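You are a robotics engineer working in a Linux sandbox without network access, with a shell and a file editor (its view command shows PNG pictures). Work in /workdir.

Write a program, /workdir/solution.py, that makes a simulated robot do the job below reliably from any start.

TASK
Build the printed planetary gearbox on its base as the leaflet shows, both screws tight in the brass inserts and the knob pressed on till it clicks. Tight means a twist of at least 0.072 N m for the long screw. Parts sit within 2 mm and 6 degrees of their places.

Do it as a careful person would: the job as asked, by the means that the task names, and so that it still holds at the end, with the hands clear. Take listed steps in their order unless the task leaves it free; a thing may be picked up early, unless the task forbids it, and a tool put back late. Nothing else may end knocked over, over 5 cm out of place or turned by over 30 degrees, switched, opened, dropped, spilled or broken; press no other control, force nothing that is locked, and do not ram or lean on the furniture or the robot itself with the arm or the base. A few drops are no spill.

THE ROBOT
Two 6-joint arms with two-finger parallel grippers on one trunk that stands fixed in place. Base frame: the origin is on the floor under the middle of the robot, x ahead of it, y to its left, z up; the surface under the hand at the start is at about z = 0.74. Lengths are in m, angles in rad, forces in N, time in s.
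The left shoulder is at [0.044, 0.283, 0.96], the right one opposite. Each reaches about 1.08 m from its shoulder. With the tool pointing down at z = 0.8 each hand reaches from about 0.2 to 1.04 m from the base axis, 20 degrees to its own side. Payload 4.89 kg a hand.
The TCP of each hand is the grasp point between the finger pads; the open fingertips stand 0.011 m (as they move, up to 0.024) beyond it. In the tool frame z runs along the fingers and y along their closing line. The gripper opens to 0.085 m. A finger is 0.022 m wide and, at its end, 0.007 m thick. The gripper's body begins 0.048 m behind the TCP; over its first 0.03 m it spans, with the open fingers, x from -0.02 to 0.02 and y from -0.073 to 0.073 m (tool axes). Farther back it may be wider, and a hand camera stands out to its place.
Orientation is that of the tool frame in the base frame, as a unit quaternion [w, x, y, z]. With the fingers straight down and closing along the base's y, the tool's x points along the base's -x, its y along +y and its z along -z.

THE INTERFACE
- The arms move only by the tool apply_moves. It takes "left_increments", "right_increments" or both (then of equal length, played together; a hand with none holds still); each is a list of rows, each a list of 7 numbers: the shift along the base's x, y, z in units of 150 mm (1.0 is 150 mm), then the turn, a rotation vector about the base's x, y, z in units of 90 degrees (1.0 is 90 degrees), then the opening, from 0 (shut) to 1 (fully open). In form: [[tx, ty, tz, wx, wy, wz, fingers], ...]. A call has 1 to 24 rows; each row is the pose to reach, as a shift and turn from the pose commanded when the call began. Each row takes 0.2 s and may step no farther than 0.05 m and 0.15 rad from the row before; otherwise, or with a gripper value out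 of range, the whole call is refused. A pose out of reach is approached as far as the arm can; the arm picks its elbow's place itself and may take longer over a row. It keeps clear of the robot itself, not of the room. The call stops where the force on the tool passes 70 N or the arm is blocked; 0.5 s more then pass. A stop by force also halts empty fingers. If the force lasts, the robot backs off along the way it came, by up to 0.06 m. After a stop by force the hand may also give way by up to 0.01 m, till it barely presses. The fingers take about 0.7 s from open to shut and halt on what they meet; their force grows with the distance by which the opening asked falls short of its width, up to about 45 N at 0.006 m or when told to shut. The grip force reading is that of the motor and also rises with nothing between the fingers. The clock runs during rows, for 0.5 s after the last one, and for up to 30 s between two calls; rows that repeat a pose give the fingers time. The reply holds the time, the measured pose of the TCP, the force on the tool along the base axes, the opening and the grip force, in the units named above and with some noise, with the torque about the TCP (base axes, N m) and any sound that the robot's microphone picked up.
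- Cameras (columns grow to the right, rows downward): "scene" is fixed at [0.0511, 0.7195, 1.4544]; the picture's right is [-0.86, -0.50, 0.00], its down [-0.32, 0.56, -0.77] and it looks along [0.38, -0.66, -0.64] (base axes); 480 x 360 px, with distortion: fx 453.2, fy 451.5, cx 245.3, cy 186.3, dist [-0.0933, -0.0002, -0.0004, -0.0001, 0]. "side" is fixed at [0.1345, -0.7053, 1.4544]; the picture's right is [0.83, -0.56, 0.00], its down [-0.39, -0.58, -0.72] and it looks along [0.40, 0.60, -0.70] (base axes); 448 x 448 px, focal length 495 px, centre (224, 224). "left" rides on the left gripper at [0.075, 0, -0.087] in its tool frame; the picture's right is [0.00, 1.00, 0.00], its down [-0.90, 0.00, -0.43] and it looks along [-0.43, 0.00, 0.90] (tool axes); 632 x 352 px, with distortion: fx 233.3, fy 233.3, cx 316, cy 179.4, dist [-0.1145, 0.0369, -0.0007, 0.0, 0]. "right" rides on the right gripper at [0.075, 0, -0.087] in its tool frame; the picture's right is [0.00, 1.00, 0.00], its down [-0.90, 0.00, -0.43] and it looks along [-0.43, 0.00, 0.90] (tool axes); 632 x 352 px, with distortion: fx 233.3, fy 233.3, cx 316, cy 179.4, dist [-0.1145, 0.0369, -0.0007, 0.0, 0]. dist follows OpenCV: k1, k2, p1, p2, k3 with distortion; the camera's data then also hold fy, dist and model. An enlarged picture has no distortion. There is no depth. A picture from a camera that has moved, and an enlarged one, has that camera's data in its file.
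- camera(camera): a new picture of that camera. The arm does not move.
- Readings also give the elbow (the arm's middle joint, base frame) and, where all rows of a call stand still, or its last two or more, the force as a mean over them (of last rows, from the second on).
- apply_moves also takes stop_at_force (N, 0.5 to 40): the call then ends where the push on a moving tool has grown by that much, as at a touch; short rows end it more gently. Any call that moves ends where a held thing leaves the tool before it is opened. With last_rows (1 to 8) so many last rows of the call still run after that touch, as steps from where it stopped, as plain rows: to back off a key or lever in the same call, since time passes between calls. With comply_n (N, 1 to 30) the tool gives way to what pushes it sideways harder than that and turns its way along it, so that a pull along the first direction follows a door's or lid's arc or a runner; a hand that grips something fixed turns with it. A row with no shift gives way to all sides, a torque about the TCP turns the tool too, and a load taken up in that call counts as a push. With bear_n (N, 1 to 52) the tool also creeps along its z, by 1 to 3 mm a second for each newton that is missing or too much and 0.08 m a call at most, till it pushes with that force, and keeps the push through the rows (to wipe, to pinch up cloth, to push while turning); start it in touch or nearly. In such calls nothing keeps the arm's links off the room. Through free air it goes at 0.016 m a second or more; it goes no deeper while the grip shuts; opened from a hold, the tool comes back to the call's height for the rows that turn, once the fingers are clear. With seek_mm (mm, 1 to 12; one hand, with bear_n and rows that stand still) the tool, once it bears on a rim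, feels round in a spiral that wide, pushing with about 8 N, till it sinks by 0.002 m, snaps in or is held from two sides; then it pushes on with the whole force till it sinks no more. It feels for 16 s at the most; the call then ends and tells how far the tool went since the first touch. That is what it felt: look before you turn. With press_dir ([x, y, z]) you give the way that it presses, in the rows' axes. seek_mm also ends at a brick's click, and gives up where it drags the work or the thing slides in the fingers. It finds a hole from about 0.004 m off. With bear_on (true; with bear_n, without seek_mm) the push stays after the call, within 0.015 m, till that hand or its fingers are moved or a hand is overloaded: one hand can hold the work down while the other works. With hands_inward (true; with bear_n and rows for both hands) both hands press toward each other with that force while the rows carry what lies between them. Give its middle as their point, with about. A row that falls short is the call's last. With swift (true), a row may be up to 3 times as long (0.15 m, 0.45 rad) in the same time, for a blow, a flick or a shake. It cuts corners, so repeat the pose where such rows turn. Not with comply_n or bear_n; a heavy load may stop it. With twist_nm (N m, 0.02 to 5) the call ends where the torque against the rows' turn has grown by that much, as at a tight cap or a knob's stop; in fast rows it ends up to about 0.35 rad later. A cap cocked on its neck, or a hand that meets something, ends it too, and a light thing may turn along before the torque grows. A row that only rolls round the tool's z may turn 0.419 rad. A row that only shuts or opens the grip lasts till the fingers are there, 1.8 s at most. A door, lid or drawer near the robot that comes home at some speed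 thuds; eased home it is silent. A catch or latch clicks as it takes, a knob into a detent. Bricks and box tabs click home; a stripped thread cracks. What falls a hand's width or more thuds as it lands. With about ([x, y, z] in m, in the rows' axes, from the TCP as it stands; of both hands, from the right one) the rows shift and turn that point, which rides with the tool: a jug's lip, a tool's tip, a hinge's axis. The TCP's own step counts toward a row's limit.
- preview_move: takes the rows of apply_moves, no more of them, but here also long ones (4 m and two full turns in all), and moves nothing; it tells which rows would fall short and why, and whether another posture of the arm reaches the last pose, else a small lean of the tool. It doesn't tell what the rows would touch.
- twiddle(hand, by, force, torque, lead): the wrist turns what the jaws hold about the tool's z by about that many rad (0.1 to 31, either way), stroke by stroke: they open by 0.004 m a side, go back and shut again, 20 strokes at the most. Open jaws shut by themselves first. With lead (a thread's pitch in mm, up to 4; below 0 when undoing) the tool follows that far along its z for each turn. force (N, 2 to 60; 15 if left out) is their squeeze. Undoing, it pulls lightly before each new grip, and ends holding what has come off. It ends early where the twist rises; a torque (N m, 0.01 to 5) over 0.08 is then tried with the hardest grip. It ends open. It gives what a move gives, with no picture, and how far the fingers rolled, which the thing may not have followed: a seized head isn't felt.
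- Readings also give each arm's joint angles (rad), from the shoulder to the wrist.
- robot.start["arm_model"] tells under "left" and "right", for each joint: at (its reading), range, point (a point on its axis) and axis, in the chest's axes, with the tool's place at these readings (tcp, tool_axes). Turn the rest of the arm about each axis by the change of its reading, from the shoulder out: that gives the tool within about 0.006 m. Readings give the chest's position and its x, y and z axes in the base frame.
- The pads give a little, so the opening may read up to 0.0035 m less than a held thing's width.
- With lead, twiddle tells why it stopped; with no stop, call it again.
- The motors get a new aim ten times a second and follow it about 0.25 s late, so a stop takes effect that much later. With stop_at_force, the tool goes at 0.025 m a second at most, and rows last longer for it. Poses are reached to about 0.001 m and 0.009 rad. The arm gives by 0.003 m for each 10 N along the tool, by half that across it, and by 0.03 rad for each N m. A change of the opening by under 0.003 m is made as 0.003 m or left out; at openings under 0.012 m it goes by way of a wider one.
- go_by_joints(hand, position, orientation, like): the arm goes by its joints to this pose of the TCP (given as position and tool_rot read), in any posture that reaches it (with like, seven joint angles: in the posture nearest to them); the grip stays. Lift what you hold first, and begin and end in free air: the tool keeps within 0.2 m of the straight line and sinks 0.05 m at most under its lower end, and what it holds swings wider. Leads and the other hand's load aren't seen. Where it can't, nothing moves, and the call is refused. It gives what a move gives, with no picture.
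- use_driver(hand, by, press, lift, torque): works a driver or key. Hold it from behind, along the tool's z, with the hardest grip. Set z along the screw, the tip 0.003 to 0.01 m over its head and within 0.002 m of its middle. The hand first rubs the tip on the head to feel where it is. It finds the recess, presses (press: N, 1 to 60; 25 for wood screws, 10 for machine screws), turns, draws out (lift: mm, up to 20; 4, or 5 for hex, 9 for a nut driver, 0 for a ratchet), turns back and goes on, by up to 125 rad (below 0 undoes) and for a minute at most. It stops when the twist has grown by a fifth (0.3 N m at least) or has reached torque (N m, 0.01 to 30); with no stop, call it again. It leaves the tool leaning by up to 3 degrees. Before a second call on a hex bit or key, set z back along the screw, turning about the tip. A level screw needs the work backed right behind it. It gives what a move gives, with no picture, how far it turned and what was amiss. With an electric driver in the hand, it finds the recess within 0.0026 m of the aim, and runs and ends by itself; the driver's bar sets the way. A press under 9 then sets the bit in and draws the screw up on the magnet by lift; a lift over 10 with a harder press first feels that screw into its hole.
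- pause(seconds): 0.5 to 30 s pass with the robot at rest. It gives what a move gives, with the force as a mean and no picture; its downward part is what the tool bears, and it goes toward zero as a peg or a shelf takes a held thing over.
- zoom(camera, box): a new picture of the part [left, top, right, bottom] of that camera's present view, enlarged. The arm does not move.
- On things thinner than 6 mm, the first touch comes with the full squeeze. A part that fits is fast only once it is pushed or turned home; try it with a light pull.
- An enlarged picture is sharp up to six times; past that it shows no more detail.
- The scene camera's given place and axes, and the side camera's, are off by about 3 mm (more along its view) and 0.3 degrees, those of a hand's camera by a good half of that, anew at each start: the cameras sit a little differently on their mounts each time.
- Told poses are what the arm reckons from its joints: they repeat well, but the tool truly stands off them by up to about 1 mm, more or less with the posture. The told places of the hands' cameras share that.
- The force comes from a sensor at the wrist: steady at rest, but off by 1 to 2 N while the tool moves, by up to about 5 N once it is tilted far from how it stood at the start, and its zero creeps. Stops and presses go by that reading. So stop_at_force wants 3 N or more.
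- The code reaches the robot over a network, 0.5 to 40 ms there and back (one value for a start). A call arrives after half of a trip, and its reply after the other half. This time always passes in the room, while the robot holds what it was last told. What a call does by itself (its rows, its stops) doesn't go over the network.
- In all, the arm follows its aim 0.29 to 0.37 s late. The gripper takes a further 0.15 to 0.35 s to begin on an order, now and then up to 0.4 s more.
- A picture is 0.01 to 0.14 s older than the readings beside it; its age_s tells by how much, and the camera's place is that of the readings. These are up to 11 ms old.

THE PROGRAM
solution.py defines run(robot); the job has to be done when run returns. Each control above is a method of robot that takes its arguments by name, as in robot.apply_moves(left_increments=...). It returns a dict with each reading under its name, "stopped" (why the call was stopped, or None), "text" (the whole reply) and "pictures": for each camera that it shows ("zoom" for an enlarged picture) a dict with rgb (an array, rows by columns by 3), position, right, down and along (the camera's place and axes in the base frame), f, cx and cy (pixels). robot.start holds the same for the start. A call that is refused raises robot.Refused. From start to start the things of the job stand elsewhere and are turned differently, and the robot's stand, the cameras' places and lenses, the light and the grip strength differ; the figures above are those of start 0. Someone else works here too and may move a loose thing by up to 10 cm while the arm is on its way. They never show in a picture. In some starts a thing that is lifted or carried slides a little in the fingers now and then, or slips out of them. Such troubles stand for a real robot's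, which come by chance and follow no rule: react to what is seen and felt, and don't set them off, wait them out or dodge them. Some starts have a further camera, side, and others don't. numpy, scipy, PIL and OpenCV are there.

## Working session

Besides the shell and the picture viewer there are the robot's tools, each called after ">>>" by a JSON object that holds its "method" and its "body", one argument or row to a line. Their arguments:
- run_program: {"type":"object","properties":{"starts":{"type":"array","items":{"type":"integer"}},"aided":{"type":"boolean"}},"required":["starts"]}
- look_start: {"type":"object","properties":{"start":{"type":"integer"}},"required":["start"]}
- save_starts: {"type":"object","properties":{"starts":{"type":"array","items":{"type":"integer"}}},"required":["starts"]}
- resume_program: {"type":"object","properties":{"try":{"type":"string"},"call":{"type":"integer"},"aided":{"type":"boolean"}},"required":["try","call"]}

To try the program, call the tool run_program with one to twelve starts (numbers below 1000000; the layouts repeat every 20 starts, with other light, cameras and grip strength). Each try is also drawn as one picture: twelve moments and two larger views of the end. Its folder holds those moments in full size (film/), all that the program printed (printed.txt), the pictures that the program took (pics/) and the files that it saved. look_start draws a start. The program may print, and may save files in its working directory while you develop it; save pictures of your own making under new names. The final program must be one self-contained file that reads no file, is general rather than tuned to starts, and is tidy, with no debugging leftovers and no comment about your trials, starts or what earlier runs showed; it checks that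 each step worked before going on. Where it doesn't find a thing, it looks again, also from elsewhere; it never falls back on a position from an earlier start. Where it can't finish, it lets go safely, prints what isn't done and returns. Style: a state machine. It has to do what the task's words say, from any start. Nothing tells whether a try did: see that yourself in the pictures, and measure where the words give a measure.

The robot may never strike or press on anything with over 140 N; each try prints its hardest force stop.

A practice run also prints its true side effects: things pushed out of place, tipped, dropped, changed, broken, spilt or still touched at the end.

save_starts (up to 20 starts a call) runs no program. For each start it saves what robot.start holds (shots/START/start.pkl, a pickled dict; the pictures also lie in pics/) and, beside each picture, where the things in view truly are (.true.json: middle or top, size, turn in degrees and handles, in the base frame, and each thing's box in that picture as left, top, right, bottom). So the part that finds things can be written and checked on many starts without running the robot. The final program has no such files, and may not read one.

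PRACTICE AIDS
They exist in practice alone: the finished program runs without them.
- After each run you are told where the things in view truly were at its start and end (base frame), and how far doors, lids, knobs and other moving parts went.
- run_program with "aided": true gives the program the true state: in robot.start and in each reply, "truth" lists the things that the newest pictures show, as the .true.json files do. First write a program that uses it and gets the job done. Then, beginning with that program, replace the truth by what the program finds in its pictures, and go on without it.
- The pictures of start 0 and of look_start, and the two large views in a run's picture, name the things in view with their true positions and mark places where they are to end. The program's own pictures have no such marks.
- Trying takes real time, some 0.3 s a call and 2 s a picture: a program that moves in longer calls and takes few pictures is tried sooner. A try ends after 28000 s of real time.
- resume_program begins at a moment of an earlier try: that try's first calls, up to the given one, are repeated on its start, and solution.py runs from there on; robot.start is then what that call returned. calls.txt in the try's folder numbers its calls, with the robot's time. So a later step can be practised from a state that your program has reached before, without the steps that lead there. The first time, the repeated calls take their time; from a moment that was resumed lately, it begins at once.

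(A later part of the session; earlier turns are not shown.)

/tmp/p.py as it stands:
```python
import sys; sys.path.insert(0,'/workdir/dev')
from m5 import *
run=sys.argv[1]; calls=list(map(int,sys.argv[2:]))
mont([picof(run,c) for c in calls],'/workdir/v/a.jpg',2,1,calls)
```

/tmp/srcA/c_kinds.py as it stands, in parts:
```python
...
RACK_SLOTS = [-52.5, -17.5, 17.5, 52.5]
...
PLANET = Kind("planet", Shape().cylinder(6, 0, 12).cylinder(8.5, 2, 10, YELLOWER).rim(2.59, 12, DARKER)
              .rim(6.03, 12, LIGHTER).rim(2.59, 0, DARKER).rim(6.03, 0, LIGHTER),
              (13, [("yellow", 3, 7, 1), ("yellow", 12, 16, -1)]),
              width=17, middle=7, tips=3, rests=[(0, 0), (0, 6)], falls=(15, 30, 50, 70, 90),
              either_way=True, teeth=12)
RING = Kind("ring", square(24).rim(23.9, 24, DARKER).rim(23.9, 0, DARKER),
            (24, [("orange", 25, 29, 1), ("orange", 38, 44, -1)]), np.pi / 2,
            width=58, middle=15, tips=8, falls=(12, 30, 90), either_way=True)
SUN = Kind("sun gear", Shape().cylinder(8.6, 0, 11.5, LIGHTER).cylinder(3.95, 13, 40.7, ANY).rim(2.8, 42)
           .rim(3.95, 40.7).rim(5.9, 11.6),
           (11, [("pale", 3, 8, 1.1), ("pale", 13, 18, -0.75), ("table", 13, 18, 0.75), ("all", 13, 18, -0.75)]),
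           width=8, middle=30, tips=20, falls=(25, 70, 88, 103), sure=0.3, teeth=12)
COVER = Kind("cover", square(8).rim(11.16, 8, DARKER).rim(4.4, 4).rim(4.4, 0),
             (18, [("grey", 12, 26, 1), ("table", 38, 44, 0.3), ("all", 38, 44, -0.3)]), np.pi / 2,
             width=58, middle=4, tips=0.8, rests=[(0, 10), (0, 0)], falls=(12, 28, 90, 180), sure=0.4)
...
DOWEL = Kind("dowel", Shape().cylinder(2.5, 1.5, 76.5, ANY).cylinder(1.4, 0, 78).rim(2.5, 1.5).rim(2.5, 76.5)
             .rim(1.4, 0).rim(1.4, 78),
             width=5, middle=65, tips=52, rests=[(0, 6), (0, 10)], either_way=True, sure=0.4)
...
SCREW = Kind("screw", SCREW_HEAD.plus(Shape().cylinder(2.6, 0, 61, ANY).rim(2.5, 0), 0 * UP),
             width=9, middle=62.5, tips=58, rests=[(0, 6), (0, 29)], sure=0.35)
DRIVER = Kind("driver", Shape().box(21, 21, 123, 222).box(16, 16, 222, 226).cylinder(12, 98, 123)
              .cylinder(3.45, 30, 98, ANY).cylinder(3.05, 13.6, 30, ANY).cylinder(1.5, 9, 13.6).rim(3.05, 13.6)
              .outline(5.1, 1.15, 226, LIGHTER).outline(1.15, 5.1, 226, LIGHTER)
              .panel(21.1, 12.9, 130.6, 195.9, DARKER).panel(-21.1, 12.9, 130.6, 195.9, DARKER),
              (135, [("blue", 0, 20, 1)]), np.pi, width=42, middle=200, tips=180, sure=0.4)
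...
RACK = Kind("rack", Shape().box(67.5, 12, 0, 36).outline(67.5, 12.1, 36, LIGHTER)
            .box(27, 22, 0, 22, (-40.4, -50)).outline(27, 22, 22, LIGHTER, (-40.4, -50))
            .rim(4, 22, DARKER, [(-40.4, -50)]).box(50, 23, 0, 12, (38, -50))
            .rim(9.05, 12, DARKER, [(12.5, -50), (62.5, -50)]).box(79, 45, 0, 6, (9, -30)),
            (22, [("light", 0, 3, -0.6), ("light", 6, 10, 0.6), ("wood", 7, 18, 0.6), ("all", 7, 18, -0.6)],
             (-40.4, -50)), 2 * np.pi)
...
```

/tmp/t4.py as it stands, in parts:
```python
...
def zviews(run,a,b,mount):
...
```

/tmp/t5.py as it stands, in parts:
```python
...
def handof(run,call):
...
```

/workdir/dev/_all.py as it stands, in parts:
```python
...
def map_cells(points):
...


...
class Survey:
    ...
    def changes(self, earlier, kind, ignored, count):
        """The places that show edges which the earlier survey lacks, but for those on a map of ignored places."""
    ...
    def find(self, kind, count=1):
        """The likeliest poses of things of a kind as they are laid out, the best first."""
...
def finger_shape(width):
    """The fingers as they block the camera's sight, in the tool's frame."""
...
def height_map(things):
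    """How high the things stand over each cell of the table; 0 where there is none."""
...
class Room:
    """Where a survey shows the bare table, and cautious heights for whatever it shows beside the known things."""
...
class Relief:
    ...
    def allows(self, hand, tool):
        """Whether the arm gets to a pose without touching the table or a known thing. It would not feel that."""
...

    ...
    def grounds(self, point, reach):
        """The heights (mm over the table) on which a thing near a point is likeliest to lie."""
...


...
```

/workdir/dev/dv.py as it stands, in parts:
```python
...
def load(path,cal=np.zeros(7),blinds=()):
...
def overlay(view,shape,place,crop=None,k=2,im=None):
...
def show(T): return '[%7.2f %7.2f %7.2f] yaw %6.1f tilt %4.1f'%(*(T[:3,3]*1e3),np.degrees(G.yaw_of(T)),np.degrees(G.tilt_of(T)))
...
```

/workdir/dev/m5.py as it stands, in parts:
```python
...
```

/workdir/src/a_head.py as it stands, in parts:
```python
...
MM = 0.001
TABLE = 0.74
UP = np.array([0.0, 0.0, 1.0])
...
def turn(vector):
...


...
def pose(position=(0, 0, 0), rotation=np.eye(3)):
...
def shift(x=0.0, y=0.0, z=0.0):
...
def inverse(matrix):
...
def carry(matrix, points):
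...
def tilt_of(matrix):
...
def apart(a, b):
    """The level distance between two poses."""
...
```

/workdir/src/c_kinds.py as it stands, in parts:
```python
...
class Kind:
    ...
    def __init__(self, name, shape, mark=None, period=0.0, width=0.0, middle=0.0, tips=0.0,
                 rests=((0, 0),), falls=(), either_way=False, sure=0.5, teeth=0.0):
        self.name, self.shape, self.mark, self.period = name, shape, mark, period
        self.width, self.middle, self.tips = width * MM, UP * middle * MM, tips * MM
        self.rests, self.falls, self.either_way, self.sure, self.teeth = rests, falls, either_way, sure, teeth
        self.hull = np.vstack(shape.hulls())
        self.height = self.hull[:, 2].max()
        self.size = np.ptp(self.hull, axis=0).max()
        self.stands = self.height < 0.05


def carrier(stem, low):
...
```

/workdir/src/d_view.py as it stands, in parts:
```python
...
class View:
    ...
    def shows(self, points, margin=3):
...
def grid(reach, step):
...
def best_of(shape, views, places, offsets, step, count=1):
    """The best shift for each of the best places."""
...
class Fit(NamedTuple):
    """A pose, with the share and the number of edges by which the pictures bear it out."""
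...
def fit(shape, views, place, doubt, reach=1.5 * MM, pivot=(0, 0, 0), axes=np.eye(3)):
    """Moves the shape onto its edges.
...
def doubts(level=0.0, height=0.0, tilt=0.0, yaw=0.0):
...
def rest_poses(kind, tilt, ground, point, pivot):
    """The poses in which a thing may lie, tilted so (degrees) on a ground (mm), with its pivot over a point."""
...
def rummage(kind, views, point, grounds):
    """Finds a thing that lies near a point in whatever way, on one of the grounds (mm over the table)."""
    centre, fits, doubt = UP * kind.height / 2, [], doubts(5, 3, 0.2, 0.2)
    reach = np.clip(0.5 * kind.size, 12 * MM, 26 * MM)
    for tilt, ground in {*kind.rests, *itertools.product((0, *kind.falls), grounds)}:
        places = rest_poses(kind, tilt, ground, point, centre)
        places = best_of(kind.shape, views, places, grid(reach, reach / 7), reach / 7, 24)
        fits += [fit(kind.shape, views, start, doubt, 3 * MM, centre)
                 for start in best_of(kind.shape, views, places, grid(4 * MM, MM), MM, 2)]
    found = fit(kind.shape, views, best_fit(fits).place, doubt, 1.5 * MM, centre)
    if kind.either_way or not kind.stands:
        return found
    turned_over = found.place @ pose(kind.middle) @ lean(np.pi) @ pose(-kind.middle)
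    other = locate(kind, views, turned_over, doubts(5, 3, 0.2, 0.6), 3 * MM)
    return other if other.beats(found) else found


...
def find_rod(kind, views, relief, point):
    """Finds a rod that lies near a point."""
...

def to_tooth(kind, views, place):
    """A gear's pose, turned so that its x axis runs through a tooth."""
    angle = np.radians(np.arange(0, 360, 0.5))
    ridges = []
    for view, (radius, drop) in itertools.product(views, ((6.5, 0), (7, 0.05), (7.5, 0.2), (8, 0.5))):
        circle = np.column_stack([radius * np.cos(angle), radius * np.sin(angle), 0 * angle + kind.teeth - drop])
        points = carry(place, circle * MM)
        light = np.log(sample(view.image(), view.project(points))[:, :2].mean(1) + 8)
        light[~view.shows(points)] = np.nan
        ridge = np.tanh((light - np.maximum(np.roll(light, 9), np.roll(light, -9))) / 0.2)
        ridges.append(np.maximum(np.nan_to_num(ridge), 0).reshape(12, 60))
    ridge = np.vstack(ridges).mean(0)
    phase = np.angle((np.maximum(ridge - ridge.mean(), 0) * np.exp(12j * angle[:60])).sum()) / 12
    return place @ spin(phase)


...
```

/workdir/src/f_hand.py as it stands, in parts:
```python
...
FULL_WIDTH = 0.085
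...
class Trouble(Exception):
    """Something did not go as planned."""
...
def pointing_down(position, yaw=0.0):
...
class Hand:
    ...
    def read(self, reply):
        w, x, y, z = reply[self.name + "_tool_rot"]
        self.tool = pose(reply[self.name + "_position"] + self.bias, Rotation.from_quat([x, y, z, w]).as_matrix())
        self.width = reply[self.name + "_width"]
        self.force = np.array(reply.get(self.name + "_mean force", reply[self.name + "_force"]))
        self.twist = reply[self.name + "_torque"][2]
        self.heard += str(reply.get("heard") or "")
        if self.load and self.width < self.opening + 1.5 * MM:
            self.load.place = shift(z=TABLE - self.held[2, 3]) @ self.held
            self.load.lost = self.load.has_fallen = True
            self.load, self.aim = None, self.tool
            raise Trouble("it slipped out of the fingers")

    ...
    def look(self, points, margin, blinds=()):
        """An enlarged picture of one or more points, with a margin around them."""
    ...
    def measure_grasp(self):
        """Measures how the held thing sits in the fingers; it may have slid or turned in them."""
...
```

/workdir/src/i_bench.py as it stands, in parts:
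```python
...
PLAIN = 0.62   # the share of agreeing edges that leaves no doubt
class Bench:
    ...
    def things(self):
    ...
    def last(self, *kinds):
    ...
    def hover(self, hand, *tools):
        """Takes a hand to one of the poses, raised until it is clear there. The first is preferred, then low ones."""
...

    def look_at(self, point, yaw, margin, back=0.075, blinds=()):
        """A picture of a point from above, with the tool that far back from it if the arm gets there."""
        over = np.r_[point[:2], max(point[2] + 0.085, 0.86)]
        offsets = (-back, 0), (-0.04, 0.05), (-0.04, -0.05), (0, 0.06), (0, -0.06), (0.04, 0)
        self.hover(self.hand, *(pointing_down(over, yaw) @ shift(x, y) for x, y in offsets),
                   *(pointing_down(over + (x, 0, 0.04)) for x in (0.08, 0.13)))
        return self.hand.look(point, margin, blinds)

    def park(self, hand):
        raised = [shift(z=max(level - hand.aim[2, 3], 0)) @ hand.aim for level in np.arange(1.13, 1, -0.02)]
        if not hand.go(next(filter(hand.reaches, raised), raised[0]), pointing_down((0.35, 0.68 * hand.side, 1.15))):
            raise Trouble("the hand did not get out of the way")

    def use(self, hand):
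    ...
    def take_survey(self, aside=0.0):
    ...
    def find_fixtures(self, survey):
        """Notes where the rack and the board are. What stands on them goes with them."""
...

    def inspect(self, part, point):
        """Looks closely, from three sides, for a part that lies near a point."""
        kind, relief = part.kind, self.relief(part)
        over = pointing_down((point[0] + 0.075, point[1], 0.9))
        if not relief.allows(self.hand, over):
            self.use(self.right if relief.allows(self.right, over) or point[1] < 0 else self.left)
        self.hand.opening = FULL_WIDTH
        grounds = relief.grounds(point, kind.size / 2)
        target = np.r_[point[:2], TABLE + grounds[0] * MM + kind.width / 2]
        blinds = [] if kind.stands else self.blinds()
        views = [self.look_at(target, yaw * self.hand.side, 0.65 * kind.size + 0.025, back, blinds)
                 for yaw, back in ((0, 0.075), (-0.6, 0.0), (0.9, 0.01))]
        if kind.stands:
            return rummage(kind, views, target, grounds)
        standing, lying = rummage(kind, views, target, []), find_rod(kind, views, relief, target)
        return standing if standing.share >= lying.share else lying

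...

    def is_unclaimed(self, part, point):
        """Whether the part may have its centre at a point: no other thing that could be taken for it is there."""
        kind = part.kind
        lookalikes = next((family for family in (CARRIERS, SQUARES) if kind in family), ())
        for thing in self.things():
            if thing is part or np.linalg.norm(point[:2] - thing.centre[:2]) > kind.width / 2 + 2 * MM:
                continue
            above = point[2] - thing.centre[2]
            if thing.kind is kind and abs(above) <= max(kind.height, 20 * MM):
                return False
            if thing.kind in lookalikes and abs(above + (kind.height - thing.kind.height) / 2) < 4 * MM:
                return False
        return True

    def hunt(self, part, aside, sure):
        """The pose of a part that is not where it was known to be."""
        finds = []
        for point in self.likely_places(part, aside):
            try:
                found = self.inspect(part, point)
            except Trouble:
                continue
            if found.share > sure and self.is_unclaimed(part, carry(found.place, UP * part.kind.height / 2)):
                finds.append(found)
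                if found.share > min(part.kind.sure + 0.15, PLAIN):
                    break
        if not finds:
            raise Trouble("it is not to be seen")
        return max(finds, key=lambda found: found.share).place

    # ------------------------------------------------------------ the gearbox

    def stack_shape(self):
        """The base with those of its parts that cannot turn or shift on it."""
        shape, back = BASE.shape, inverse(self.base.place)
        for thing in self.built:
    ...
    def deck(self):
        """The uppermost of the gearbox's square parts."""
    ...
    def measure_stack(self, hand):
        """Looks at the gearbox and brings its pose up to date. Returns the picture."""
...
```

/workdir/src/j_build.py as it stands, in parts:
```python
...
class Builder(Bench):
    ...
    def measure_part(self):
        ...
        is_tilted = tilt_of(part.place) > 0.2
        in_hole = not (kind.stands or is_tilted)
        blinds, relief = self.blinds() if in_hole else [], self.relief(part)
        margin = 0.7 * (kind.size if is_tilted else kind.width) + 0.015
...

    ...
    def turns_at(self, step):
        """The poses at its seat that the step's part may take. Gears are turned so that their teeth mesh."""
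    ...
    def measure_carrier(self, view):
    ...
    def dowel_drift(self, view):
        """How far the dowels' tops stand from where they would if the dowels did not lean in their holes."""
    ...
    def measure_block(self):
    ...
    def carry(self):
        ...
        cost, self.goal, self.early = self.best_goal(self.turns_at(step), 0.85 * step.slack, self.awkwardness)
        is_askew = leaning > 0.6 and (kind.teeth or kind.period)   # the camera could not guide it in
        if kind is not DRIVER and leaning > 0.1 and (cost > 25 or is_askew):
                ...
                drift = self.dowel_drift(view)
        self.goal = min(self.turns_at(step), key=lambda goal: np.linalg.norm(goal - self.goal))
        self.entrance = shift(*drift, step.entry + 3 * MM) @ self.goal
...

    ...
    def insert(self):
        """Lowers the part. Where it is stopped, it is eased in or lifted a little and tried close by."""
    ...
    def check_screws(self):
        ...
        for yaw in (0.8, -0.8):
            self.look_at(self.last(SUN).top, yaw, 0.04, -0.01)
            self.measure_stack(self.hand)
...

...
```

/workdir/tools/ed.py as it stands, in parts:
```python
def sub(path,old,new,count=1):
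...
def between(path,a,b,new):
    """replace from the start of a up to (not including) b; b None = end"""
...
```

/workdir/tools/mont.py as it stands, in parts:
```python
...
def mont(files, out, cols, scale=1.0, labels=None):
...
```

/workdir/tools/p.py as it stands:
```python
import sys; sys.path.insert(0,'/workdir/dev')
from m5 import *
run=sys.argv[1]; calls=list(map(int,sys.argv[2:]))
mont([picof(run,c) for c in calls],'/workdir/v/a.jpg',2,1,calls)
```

View /workdir/v/a.jpg

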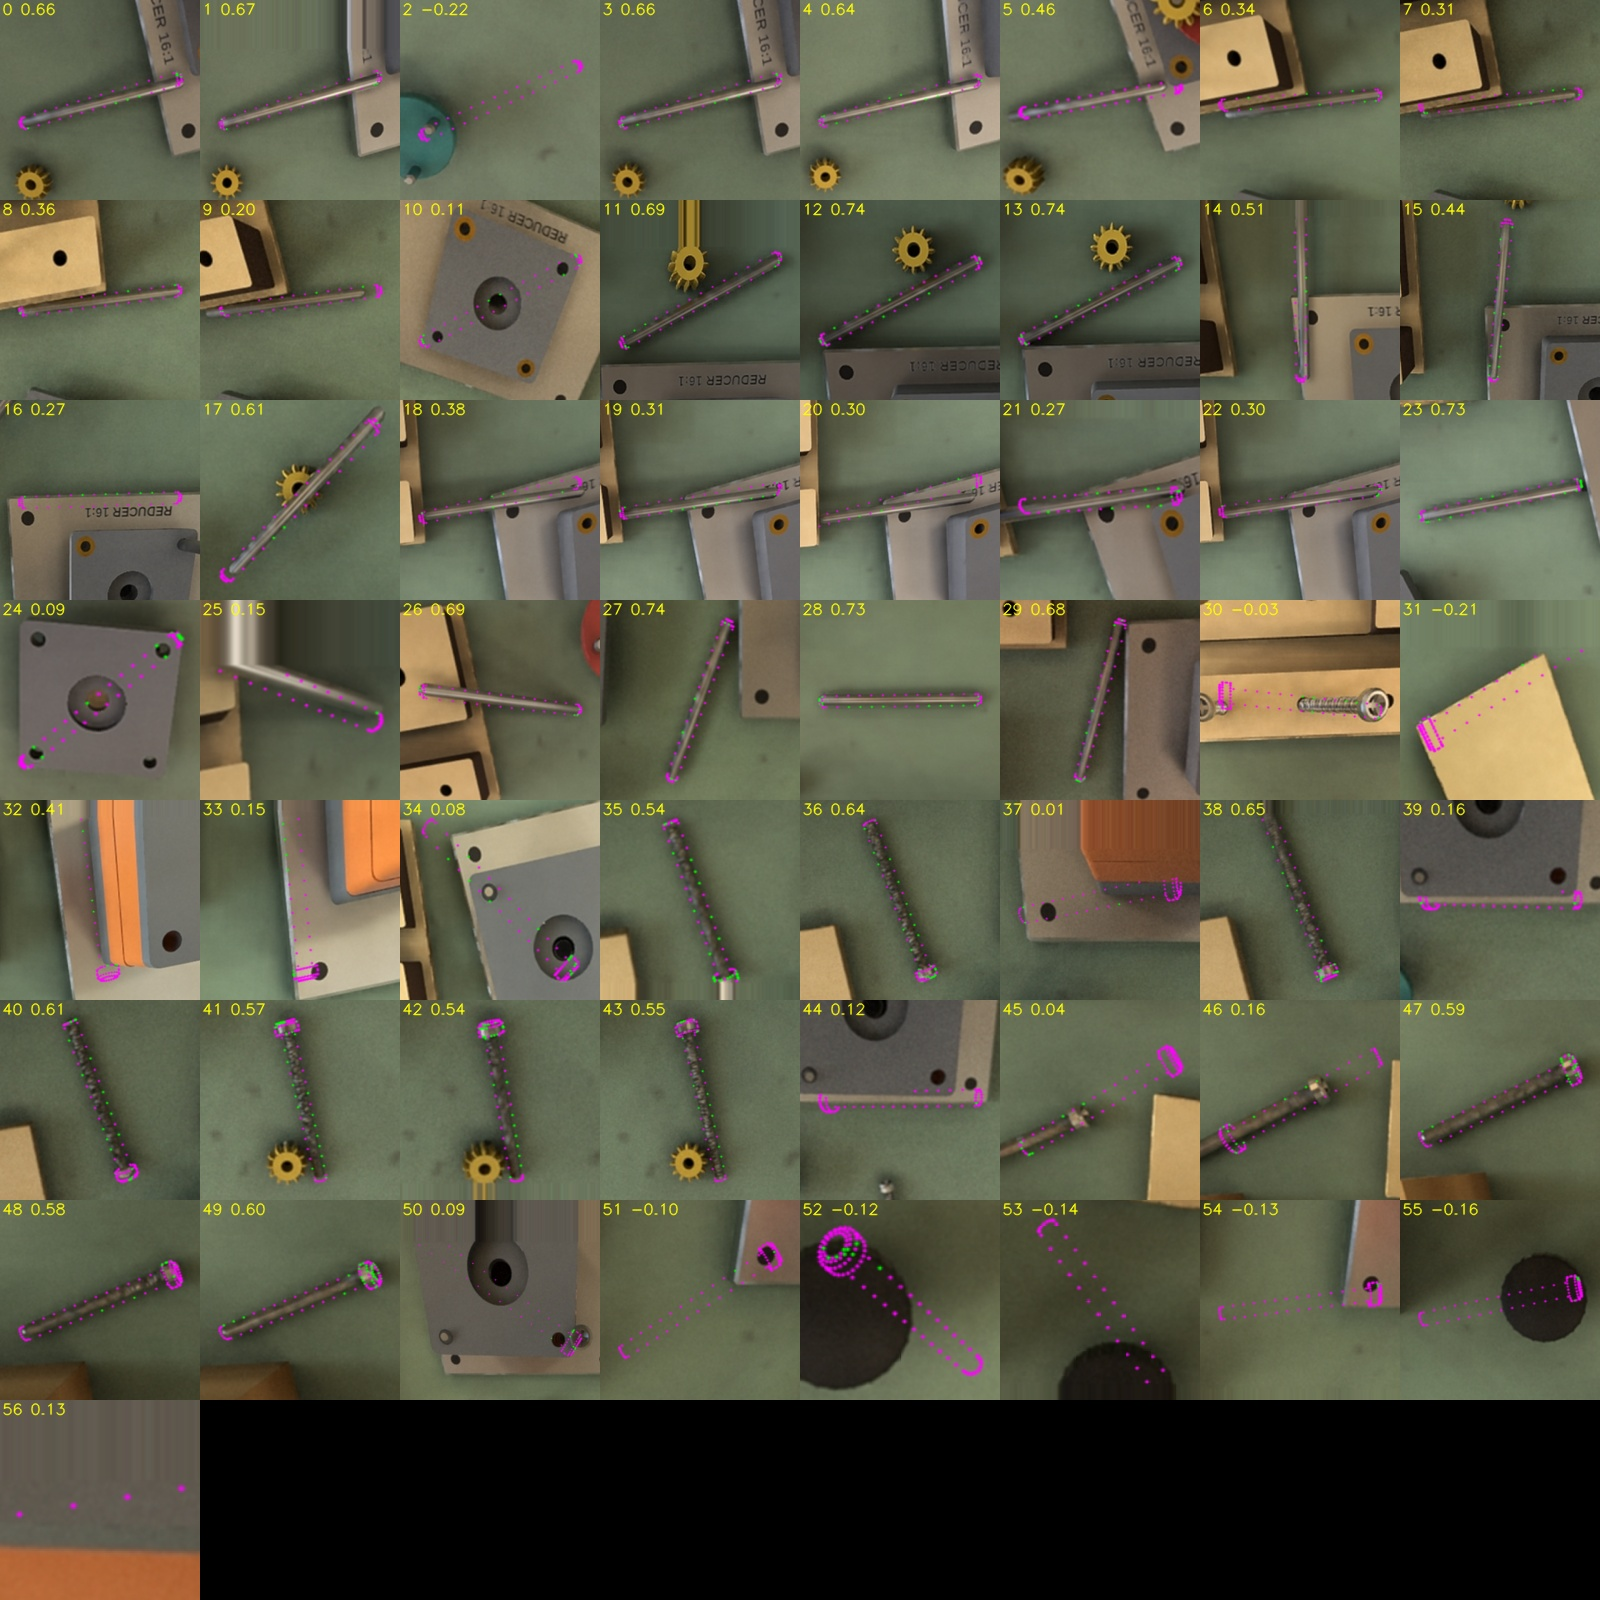

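```bash
cd /workdir; python3 - <<'E'
import sys; sys.path.insert(0,'tools')
from ed import *
sub('d_view.py','''    centre, fits, doubt = UP * kind.height / 2, [], doubts(5, 3, 0.2, 0.2)
    reach = np.clip(0.5 * kind.size, 12 * MM, 26 * MM)
    for tilt, ground in {*kind.rests, *itertools.product((0, *kind.falls), grounds)}:
        places = rest_poses(kind, tilt, ground, point, centre)
        places = best_of(kind.shape, views, places, grid(reach, reach / 7), reach / 7, 24)
''','''    centre, fits, doubt = UP * kind.height / 2, [], doubts(5, 3, 0.2, 0.2)
    for tilt, ground in {*kind.rests, *itertools.product((0, *kind.falls), grounds)}:
        places = rest_poses(kind, tilt, ground, point, centre)
        places = best_of(kind.shape, views, places, grid(kind.near, kind.near / 7), kind.near / 7, 24)
''')
sub('d_view.py','''    if kind.either_way or not kind.stands:
        return found''','''    if kind.either_way:
        return found''')
sub('d_view.py','''def to_tooth(kind''','''def find_stuck(kind, views, mouth, depth):
    """Finds a rod that stands in a hole, at its bottom or higher. One that has caught in the mouth leans."""
    sunk = [pose(mouth - UP * way) for way in np.arange(depth, 8 * MM, -2 * MM)]
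    caught = [pose(mouth, turn(vector)) @ shift(z=-6 * MM) for vector in grid(0.3, 0.03)]
    starts = [sunk[0], *best_of(kind.shape, views, sunk, grid(3 * MM, MM), MM, 2),
              *best_of(kind.shape, views, caught, np.outer(np.arange(-6, 6, 2), UP * MM), MM, 4)]
    return max((fit(kind.shape, views, start, doubts(1.5, 1.5, 0.03), 2 * MM, kind.middle) for start in starts),
               key=lambda found: found.share)


def to_tooth(kind''')
sub('c_kinds.py','''        self.stands = self.height < 0.05
''','''        self.stands = self.height < 0.05
        self.near = np.clip(0.5 * self.size, 12 * MM, 26 * MM)   # how far around a point it is looked for
''')
sub('f_hand.py','''self.width < self.opening + 1.5 * MM:''','''self.width < max(self.opening + 1.5 * MM, 0.4 * self.load.kind.width):''')
between('i_bench.py','    def look_at(self','    def park(','''    def go_over(self, point, yaw, back=0.075):
        """Takes the hand over a point, with the tool that far back from it if the arm gets there."""
        over = np.r_[point[:2], max(point[2] + 0.085, 0.86)]
        offsets = (-back, 0), (-0.04, 0.05), (-0.04, -0.05), (0, 0.06), (0, -0.06), (0.04, 0)
        self.hover(self.hand, *(pointing_down(over, yaw) @ shift(x, y) for x, y in offsets),
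                   *(pointing_down(over + (x, 0, 0.04)) for x in (0.08, 0.13)))

    def look_at(self, point, yaw, margin, back=0.075, blinds=()):
        self.go_over(point, yaw, back)
        return self.hand.look(point, margin, blinds)

''')
between('i_bench.py','    def inspect(self','    def is_unclaimed(','''    def holes(self, part):
        """The free holes in which a rod may stand: the mouth and the depth of each."""
        rack, high = self.fixtures[RACK].place, self.deck().top[2] - TABLE
        holes = [(carry(rack, (x * MM, 0, RACK.height)), RACK.height - 6 * MM) for x in RACK_SLOTS]
        holes += [(carry(self.base.place, np.r_[np.multiply(step.spot, MM), high]), high - step.seat)
                  for step in STEPS if step.kind is part.kind]
        rods = [thing for thing in self.things() if thing.kind in (DOWEL, SCREW) and thing is not part]
        return [(mouth, depth) for mouth, depth in holes if all(apart(pose(mouth), rod.place) > 5 * MM for rod in rods)]

    def inspect(self, part, point, spread):
        """Looks closely, from three sides, for a part that lies near a point or that far around it. Returns fits."""
        kind, relief = part.kind, self.relief(part)
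        over = pointing_down((point[0] + 0.075, point[1], 0.9))
        if not relief.allows(self.hand, over):
            self.use(self.right if relief.allows(self.right, over) or point[1] < 0 else self.left)
        self.hand.opening = FULL_WIDTH
        target = np.r_[point[:2], TABLE + relief.grounds(point, kind.size / 2)[0] * MM + kind.width / 2]
        margin, blinds = 0.65 * kind.size + 0.025 + spread / 2, [] if kind.stands else self.blinds()
        views = [self.look_at(target + UP * spread / 2, yaw * self.hand.side, margin, back, blinds)
                 for yaw, back in ((0, 0.075), (-0.6, 0.0), (0.9, 0.01))]
        if kind.stands:
            return [rummage(kind, views, spot, relief.grounds(spot, kind.size / 2))
                    for spot in target + grid(spread, 1.6 * kind.near)]
        near = [(mouth, depth) for mouth, depth in self.holes(part) if apart(pose(mouth), pose(point)) < 0.06]
        return [find_rod(kind, views, relief, target), *(find_stuck(kind, views, *hole) for hole in near)]

    def likely_places(self, part, aside):
        """Points where a lost part may be, and how far around: where it was, what a new survey shows, the gearbox."""
        kind = part.kind
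        yield part.centre, 0.0
        survey = self.take_survey(aside)
        self.find_fixtures(survey)
        self.room = Room(survey, self.things())
        ignored = (height_map([self.base]) > 0) | (self.first_room.guessed > TABLE + 0.06) | survey.shut_off
        points = [carry(place, UP * kind.height / 2) for place in survey.find(kind, 8)] if kind.mark else []
        points = [point for point in points if not ignored[map_cells(point)] and self.is_unclaimed(part, point)][:3]
        if aside == 0:
            points += [point for point, _ in survey.changes(self.first_survey, kind, ignored, 6)]
        yield from [(point, 0.0) for point in (*points, self.base.top)]
        yield from [(part.centre, 0.025), (self.base.top, 0.06)]

''')
between('i_bench.py','    def hunt(self','    # ------------------------------------------------------------ the gearbox','''    def hunt(self, part, aside, sure):
        """The pose of a part that is not where it was known to be."""
        best = Fit(part.place)
        for point, spread in self.likely_places(part, aside):
            try:
                finds = self.inspect(part, point, spread)
            except Trouble:
                continue
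            finds = [found for found in finds if self.is_unclaimed(part, carry(found.place, UP * part.kind.height / 2))]
            best = max([best, *finds], key=lambda found: found.share)
            if best.share > min(part.kind.sure + 0.15, PLAIN):
                break
        if best.share < sure:
            raise Trouble("it is not to be seen")
        return best.place

''')
sub('j_build.py','''        in_hole = not (kind.stands or is_tilted)
''','''        in_hole = not kind.stands and tilt_of(part.place) < 0.5
''')
between('j_build.py','''        is_askew = leaning > 0.6''','''        self.goal = min(self.turns_at(step), key''','''        is_askew = leaning > 0.6   # the hand will then hide the gearbox from its camera
        if kind is not DRIVER and leaning > 0.1 and (cost > 25 or is_askew and (kind.teeth or kind.period)):
            return "set_down"
        if self.goal is None:
            raise Trouble("the hand does not reach its place")
        if is_askew:
            self.go_over(self.deck().top, 0.0, 0.04)
            self.measure_stack(hand)
        over = shift(z=step.entry + 0.045) @ self.goal @ inverse(hand.grasp)
        self.hover(hand, over @ shift(-min(kind.width / 2 + 11 * MM, 0.04)), shift(z=0.03) @ over)
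        hand.measure_grasp()
        drift = 0, 0
        if kind is DRIVER:
            self.measure_block()
        elif not is_askew:
            view = self.measure_stack(hand)
            if kind is PLANET:
                self.measure_carrier(view)
            elif kind in (RING, COVER):
                drift = self.dowel_drift(view)
''')
sub('j_build.py','''self.look_at(self.last(SUN).top, yaw, 0.04, -0.01)''','''self.go_over(self.last(SUN).top, yaw, -0.01)''')
E
grep -n "def apart" -A4 src/a_head.py; grep -n "rests" src/*.py | cut -c1-150
cat > /tmp/t11.py <<'E'
import sys; sys.path.insert(0,'/tmp')
from t5 import *
ims=[]
for run,call in (('036_start137',193),('036_start137',254),('036_start141',462),('036_start138',723),('036_start138',199),('036_start140',89),('036_start142',68),('035_start130',65)):
    B=st(run,call); hand=getattr(B,handof(run,call)); views=zviews(run,call-5,call,hand.mount); kind=B.part.kind
    for v in views: v.blinds=B.blinds()
    for mouth,depth in B.holes(B.part):
        if not all(v.shows(mouth[None]+UP*0.01)[0] for v in views): continue
        t=time.time(); f=find_stuck(kind,views,mouth,depth); print(run,call,mouth,depth,show(f.place),'%.2f'%f.share,f.count,'%.1fs'%(time.time()-t))
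        if f.share>0.22: ims+=[overlay(v,kind.shape,f.place,crop=260,k=2) for v in views]
mont(ims,'/workdir/v/a.jpg',6)
E
python3 /tmp/t11.py
```

```text
90:def apart(a, b):
91-    """The level distance between two poses."""
92-    return np.linalg.norm(a[:2, 3] - b[:2, 3])
93-
94-
src/c_kinds.py:18:    rests: tilt (degrees) and height of the ground under it, for the ways in which it is laid out
src/c_kinds.py:25:                 rests=((0, 0),), falls=(), either_way=False, sure=0.5, teeth=0.0):
src/c_kinds.py:28:        self.rests, self.falls, self.either_way, self.sure, self.teeth = rests, falls, either_way, sure, teeth
src/c_kinds.py:56:               width=22, middle=5, tips=2.5, rests=[(0, 13), (0, 0), (0, 6)], falls=(18, 35, 65, 90),
src/c_kinds.py:59:                      width=40, middle=20, tips=15.5, rests=[(0, 0), (45, 0)], falls=(25, 90, 133, 180), sure=0.4)
src/c_kinds.py:61:                      width=40, middle=17, tips=14.5, rests=[(0, 0), (49, 0)], falls=(25, 90, 133, 180), sure=0.4)
src/c_kinds.py:65:              width=17, middle=7, tips=3, rests=[(0, 0), (0, 6)], falls=(15, 30, 50, 70, 90),
src/c_kinds.py:76:             width=58, middle=4, tips=0.8, rests=[(0, 10), (0, 0)], falls=(12, 28, 90, 180), sure=0.4)
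src/c_kinds.py:83:             width=5, middle=65, tips=52, rests=[(0, 6), (0, 10)], either_way=True, sure=0.4)
src/c_kinds.py:87:             width=9, middle=62.5, tips=58, rests=[(0, 6), (0, 29)], sure=0.35)
src/d_view.py:248:    for tilt, ground in {*kind.rests, *itertools.product((0, *kind.falls), grounds)}:
src/e_survey.py:134:        drop = min((TABLE + ground * MM - lowest for _, ground in kind.rests), key=abs)
src/e_survey.py:143:            for tilt, ground in kind.rests:
036_start137 193 [ 0.4348 -0.1461  0.776 ] 0.030000000000000006 [ 437.36 -146.68  764.53] yaw    0.1 tilt 13.3 0.10 266 2.6s
036_start137 193 [ 0.436  -0.1811  0.776 ] 0.030000000000000006 [ 435.39 -179.91  768.81] yaw   -0.1 tilt 15.5 0.36 278 1.7s
036_start137 193 [ 0.4371 -0.2161  0.776 ] 0.030000000000000006 [ 437.40 -218.15  766.01] yaw   -0.0 tilt 17.5 0.28 301 1.8s
036_start137 254 [ 0.4348 -0.1461  0.776 ] 0.030000000000000006 [ 433.35 -144.57  768.45] yaw    0.0 tilt 17.1 0.10 226 1.9s
036_start137 254 [ 0.436  -0.1811  0.776 ] 0.030000000000000006 [ 436.17 -179.83  764.44] yaw    0.1 tilt  7.3 0.21 128 1.8s
036_start137 254 [ 0.3889 -0.0359  0.826 ] 0.056999990257205396 [ 386.96  -35.64  768.28] yaw    0.0 tilt  0.2 0.16 243 1.9s
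036_start137 254 [ 0.4417 -0.0714  0.826 ] 0.056999990257205396 [ 441.13  -70.73  822.15] yaw    0.0 tilt 12.1 0.14 254 2.1s
036_start141 462 [ 0.4127 -0.0464  0.826 ] 0.05699999626567134 [ 411.41  -43.95  768.72] yaw    0.0 tilt  0.5 0.24 240 3.1s
036_start138 723 [ 0.5122 -0.0485  0.826 ] 0.056999991144178114 [ 512.59  -46.42  768.48] yaw    0.0 tilt  0.1 0.13 238 3.3s
036_start138 199 [ 0.4361 -0.17    0.776 ] 0.030000000000000006 [ 436.19 -168.27  768.47] yaw    0.0 tilt 17.5 0.10 272 2.8s
036_start138 199 [ 0.4448 -0.2039  0.776 ] 0.030000000000000006 [ 446.15 -203.15  764.02] yaw   -0.0 tilt 16.7 0.11 249 2.8s
036_start138 199 [ 0.4536 -0.2378  0.776 ] 0.030000000000000006 [ 454.79 -238.05  766.53] yaw    0.0 tilt  7.2 0.11 267 2.8s
036_start140 89 [ 0.3212 -0.1698  0.776 ] 0.030000000000000006 [ 322.80 -169.84  770.51] yaw   -0.1 tilt 16.8 0.12 116 1.8s
036_start140 89 [ 0.3268 -0.2044  0.776 ] 0.030000000000000006 [ 327.71 -203.13  770.38] yaw   -0.0 tilt 12.7 0.16 136 1.7s
036_start142 68 [ 0.3868 -0.17    0.776 ] 0.030000000000000006 [ 386.35 -170.25  764.58] yaw    0.0 tilt  8.4 0.19 132 1.8s
035_start130 65 [ 0.3574 -0.1656  0.776 ] 0.030000000000000006 [ 357.54 -167.06  746.29] yaw    0.0 tilt  0.2 0.73 120 1.8s
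```

View /workdir/v/a.jpg

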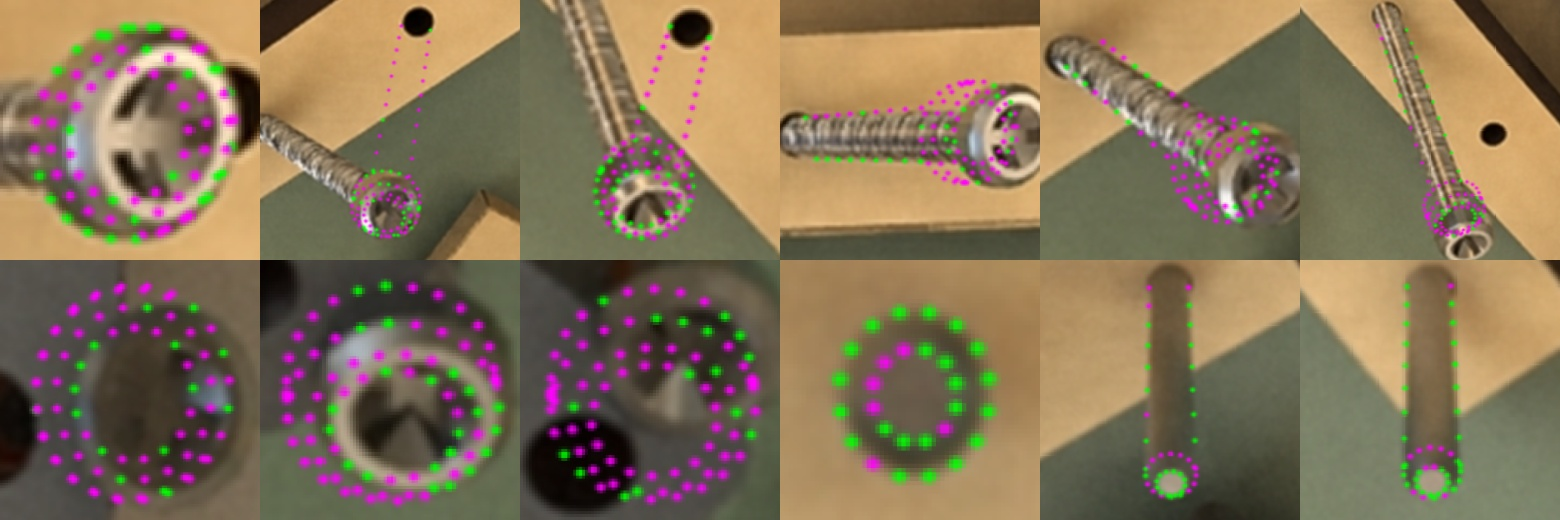

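```bash
cd /workdir; python3 tools/p.py 036_start141 437 448 450 452 458 462
```

```text
(no output)
```

View /workdir/v/a.jpg

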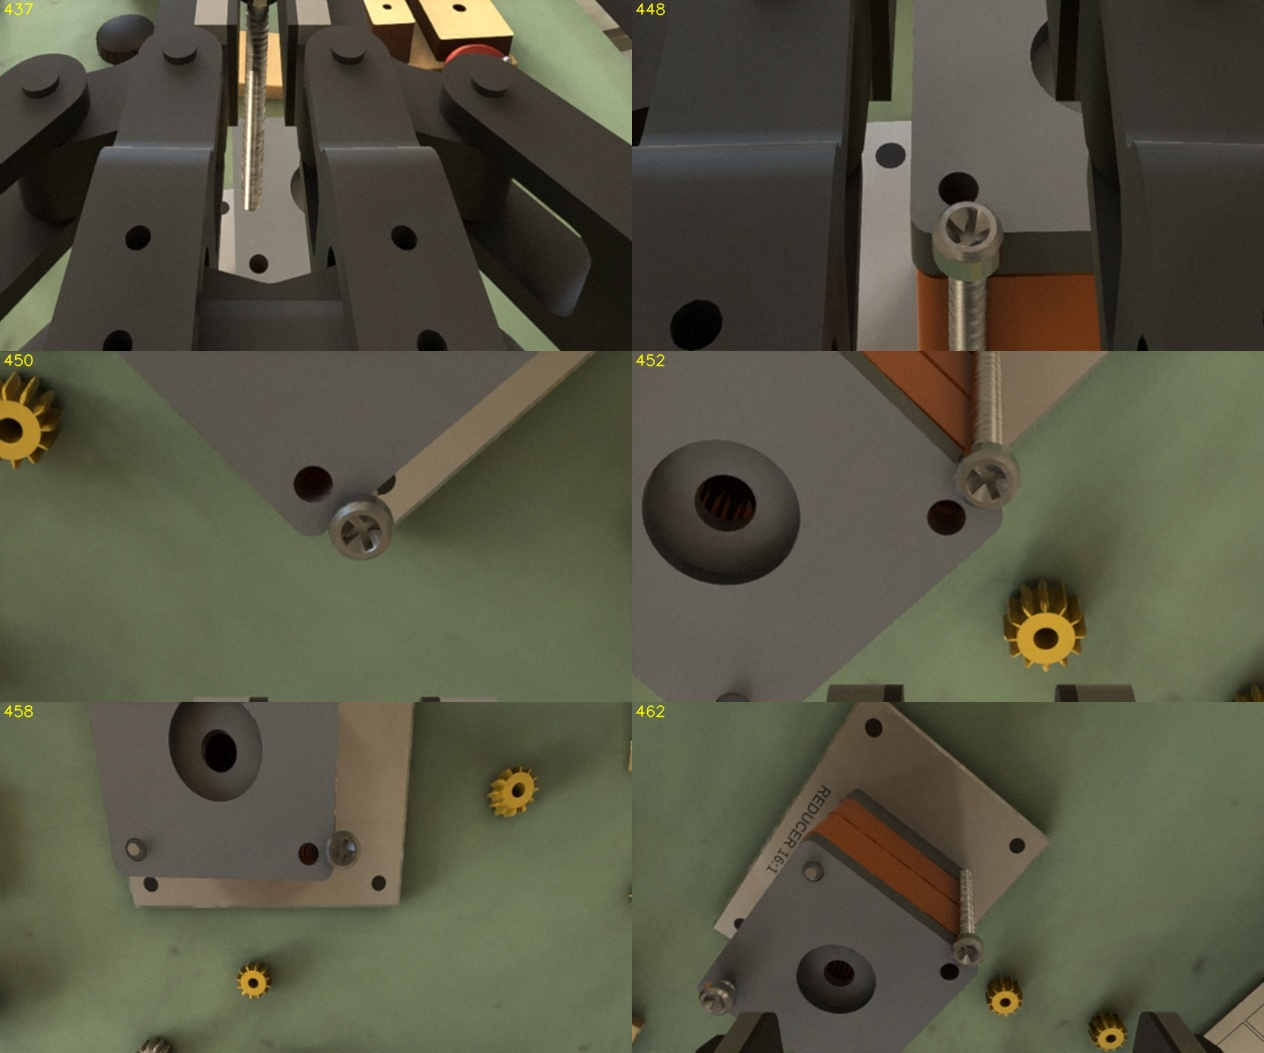

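```bash
cd /workdir; grep -A22 "== carry \[screw 1\] call 678" runs/036_start138/log.txt | grep -v "joints allow" | cut -c1-170; grep -A8 "== carry \[dowel 2\] call 137" runs/036_start141/log.txt | grep -v "joints allow" | cut -c1-170;  grep -A22 "== pick \[screw 2\] call 386" runs/036_start141/log.txt | grep -v "joints allow" | cut -c1-170
cat > /tmp/t12.py <<'E'
import sys; sys.path.insert(0,'/tmp')
from t5 import *
import gearbox as G
CASES=(('036_start141',396,396),('036_start141',400,399),('036_start141',437,436),('036_start138',678,678),('036_start138',682,681),('036_start142',79,79),('036_start140',126,126),('036_start141',137,137))
def case(run,state,call):
    B=st(run,state); h=B.hand; v=zviews(run,call,call,h.mount)[0]
    tool=v.told@inverse(CAMERA_SEAT); tool=pose(tool[:3,3],h.tool[:3,:3]) if state==call else h.tool
    v.blinds=[(finger_shape(h.width),tool)]
    return B,h,v,tool
if __name__=='__main__':
  ims=[]
  for c in CASES:
    B,h,v,tool=case(*c); print(c,show(h.grasp),h.grasp[:3,2])
    ims.append(overlay(v,B.part.kind.shape,tool@h.grasp,crop=400,k=2))
  mont(ims,'/workdir/v/a.jpg',4)
E
python3 /tmp/t12.py
```

```text
== carry [screw 1] call 678 t=1338 real 1854 cpu 314
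    grasp          #681 [ 466.84  -94.06  855.43] yaw -149.5 tilt  0.1 share 0.30  in tool -0.10 -0.09 -0.04 
    measure_stack  #682 [ 489.78  -71.03  740.00] yaw   90.1 tilt  0.0 share 0.52  moved  0.21  0.00 -0.00
== insert [screw 1] call 682 t=1348 real 1883 cpu 314
      go<insert            #683 l [ 486.15  -82.74  925.61] yaw   30.7 tilt 91.5 err   0.5   0.1   0.0 F   4.2   1.1   1.5 w 8.9 T -0.16 
      go<insert            #684 l [ 485.85  -82.84  899.81] yaw   30.9 tilt 91.5 err   0.2  -0.0   0.6 F   4.5   0.8   2.1 w 8.9 T -0.21 
      settle<insert        #685 l [ 486.05  -82.64  898.91] yaw   30.9 tilt 91.4 err   0.6  -0.0   0.1 F   4.4   0.9   2.2 w 8.9 T -0.19 
      settle<insert        #686 l [ 485.05  -83.04  899.01] yaw   30.9 tilt 91.5 err   0.0  -0.4  -0.0 F   4.6   0.9   1.8 w 8.9 T -0.24 
      settle<insert        #687 l [ 485.15  -83.04  900.11] yaw   30.9 tilt 91.5 err  -0.2  -0.8   0.9 F   4.5   0.9   1.6 w 8.9 T -0.20 
      settle<insert        #688 l [ 485.65  -81.84  898.71] yaw   30.9 tilt 91.5 err   0.0   0.1   0.1 F   4.6   1.3   1.7 w 8.9 T -0.12 
      settle<insert        #689 l [ 485.95  -82.74  898.61] yaw   30.9 tilt 91.4 err   0.4  -0.3  -0.3 F   4.5   0.8   1.8 w 8.9 T -0.21 
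      go<insert            #690 l [ 486.05  -82.44  895.41] yaw   30.9 tilt 91.6 err   0.5   0.0  41.2 F   4.2   0.5   2.7 w 8.9 T -0.23 STOP
== carry [dowel 2] call 137 t=325 real 521 cpu 83
    grasp          #140 [ 421.05  -90.37  824.65] yaw   14.9 tilt  0.3 share 0.54  in tool  0.11 -0.06  0.05 
    measure_stack  #141 [ 389.32  -70.49  740.00] yaw   90.1 tilt  0.0 share 0.89  moved -0.56  0.03 -0.00
== insert [dowel 2] call 141 t=332 real 535 cpu 84
      go<insert            #142 r [ 388.93  -98.52  899.10] yaw   15.0 tilt 43.8 err   0.2   0.5   0.0 F  -1.2   0.2   1.3 w 4.9 T -0.11 
== pick [screw 2] call 386 t=871 real 1338 cpu 220
      go<pick              #391 r [ 386.17 -258.98  779.64] yaw  -69.9 tilt  5.0 err  -0.7  -0.5   0.1 F   0.7   0.6  -0.1 w 17.1 T 0.02 
      settle<pick          #392 r [ 387.47 -258.48  779.64] yaw  -69.9 tilt  5.0 err   0.0  -0.4   0.2 F   0.5   0.6   0.3 w 17.1 T 0.03 
      go<pick              #393 r [ 387.17 -257.08  765.24] yaw  -69.9 tilt  5.0 err   0.2  -0.1   0.1 F   0.2   0.5   0.4 w 17.1 T 0.02 
      set_fingers<pick     #394 r [ 387.17 -257.08  765.24] yaw  -69.9 tilt  5.0 err   0.2  -0.1   0.1 F   0.2   0.5   0.4 w 8.8 T 0.02 
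      go<rise              #395 r [ 386.57 -257.08  839.64] yaw  -69.9 tilt  5.0 err  -0.4  -0.1  -0.5 F   0.0   0.5   0.1 w 8.8 T -0.02 
    grasp          #396 [ 410.43 -321.28  813.94] yaw  110.3 tilt 86.3 share 0.43  in tool -0.19  0.01  1.08 MOVED
== carry [screw 2] call 396 t=897 real 1367 cpu 223
    grasp          #399 [ 412.58  -47.27  855.22] yaw  -89.7 tilt  0.1 share 0.41  in tool  0.03 -0.01 -0.02 
    measure_stack  #400 [ 392.01  -71.54  740.00] yaw   94.8 tilt  0.0 share 0.56  moved  1.67 -1.16 -0.00
== insert [screw 2] call 400 t=907 real 1383 cpu 224
      go<insert            #401 r [ 412.77  -25.86  925.34] yaw   87.3 tilt 91.4 err  -0.7   0.1  -0.2 F   1.2   2.3   0.5 w 8.8 T -0.28 
('036_start141', 396, 396) [ -70.59    0.30   19.69] yaw  179.7 tilt 88.6 [ 0.9997 -0.0047  0.0238]
('036_start141', 400, 399) [ -70.56    0.29   19.67] yaw  179.7 tilt 88.6 [ 0.9997 -0.0047  0.0236]
('036_start141', 437, 436) [ -70.50    0.31   19.76] yaw  179.7 tilt 88.6 [ 0.9997 -0.0047  0.0238]
('036_start138', 678, 678) [ -70.65   -0.12   19.44] yaw  179.8 tilt 88.5 [0.9996 0.0035 0.0264]
('036_start138', 682, 681) [ -70.75   -0.21   19.43] yaw  179.8 tilt 88.5 [0.9997 0.0035 0.026 ]
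('036_start142', 79, 79) [ -75.22   -0.55   18.29] yaw -179.7 tilt 86.7 [0.9984 0.0065 0.0569]
('036_start140', 126, 126) [ -67.90   -0.21   45.59] yaw -179.7 tilt 114.7 [ 0.9088  0.0031 -0.4172]
('036_start141', 137, 137) [  34.47    0.57   70.65] yaw    1.4 tilt 136.3 [-0.6909 -0.0077 -0.7229]
```

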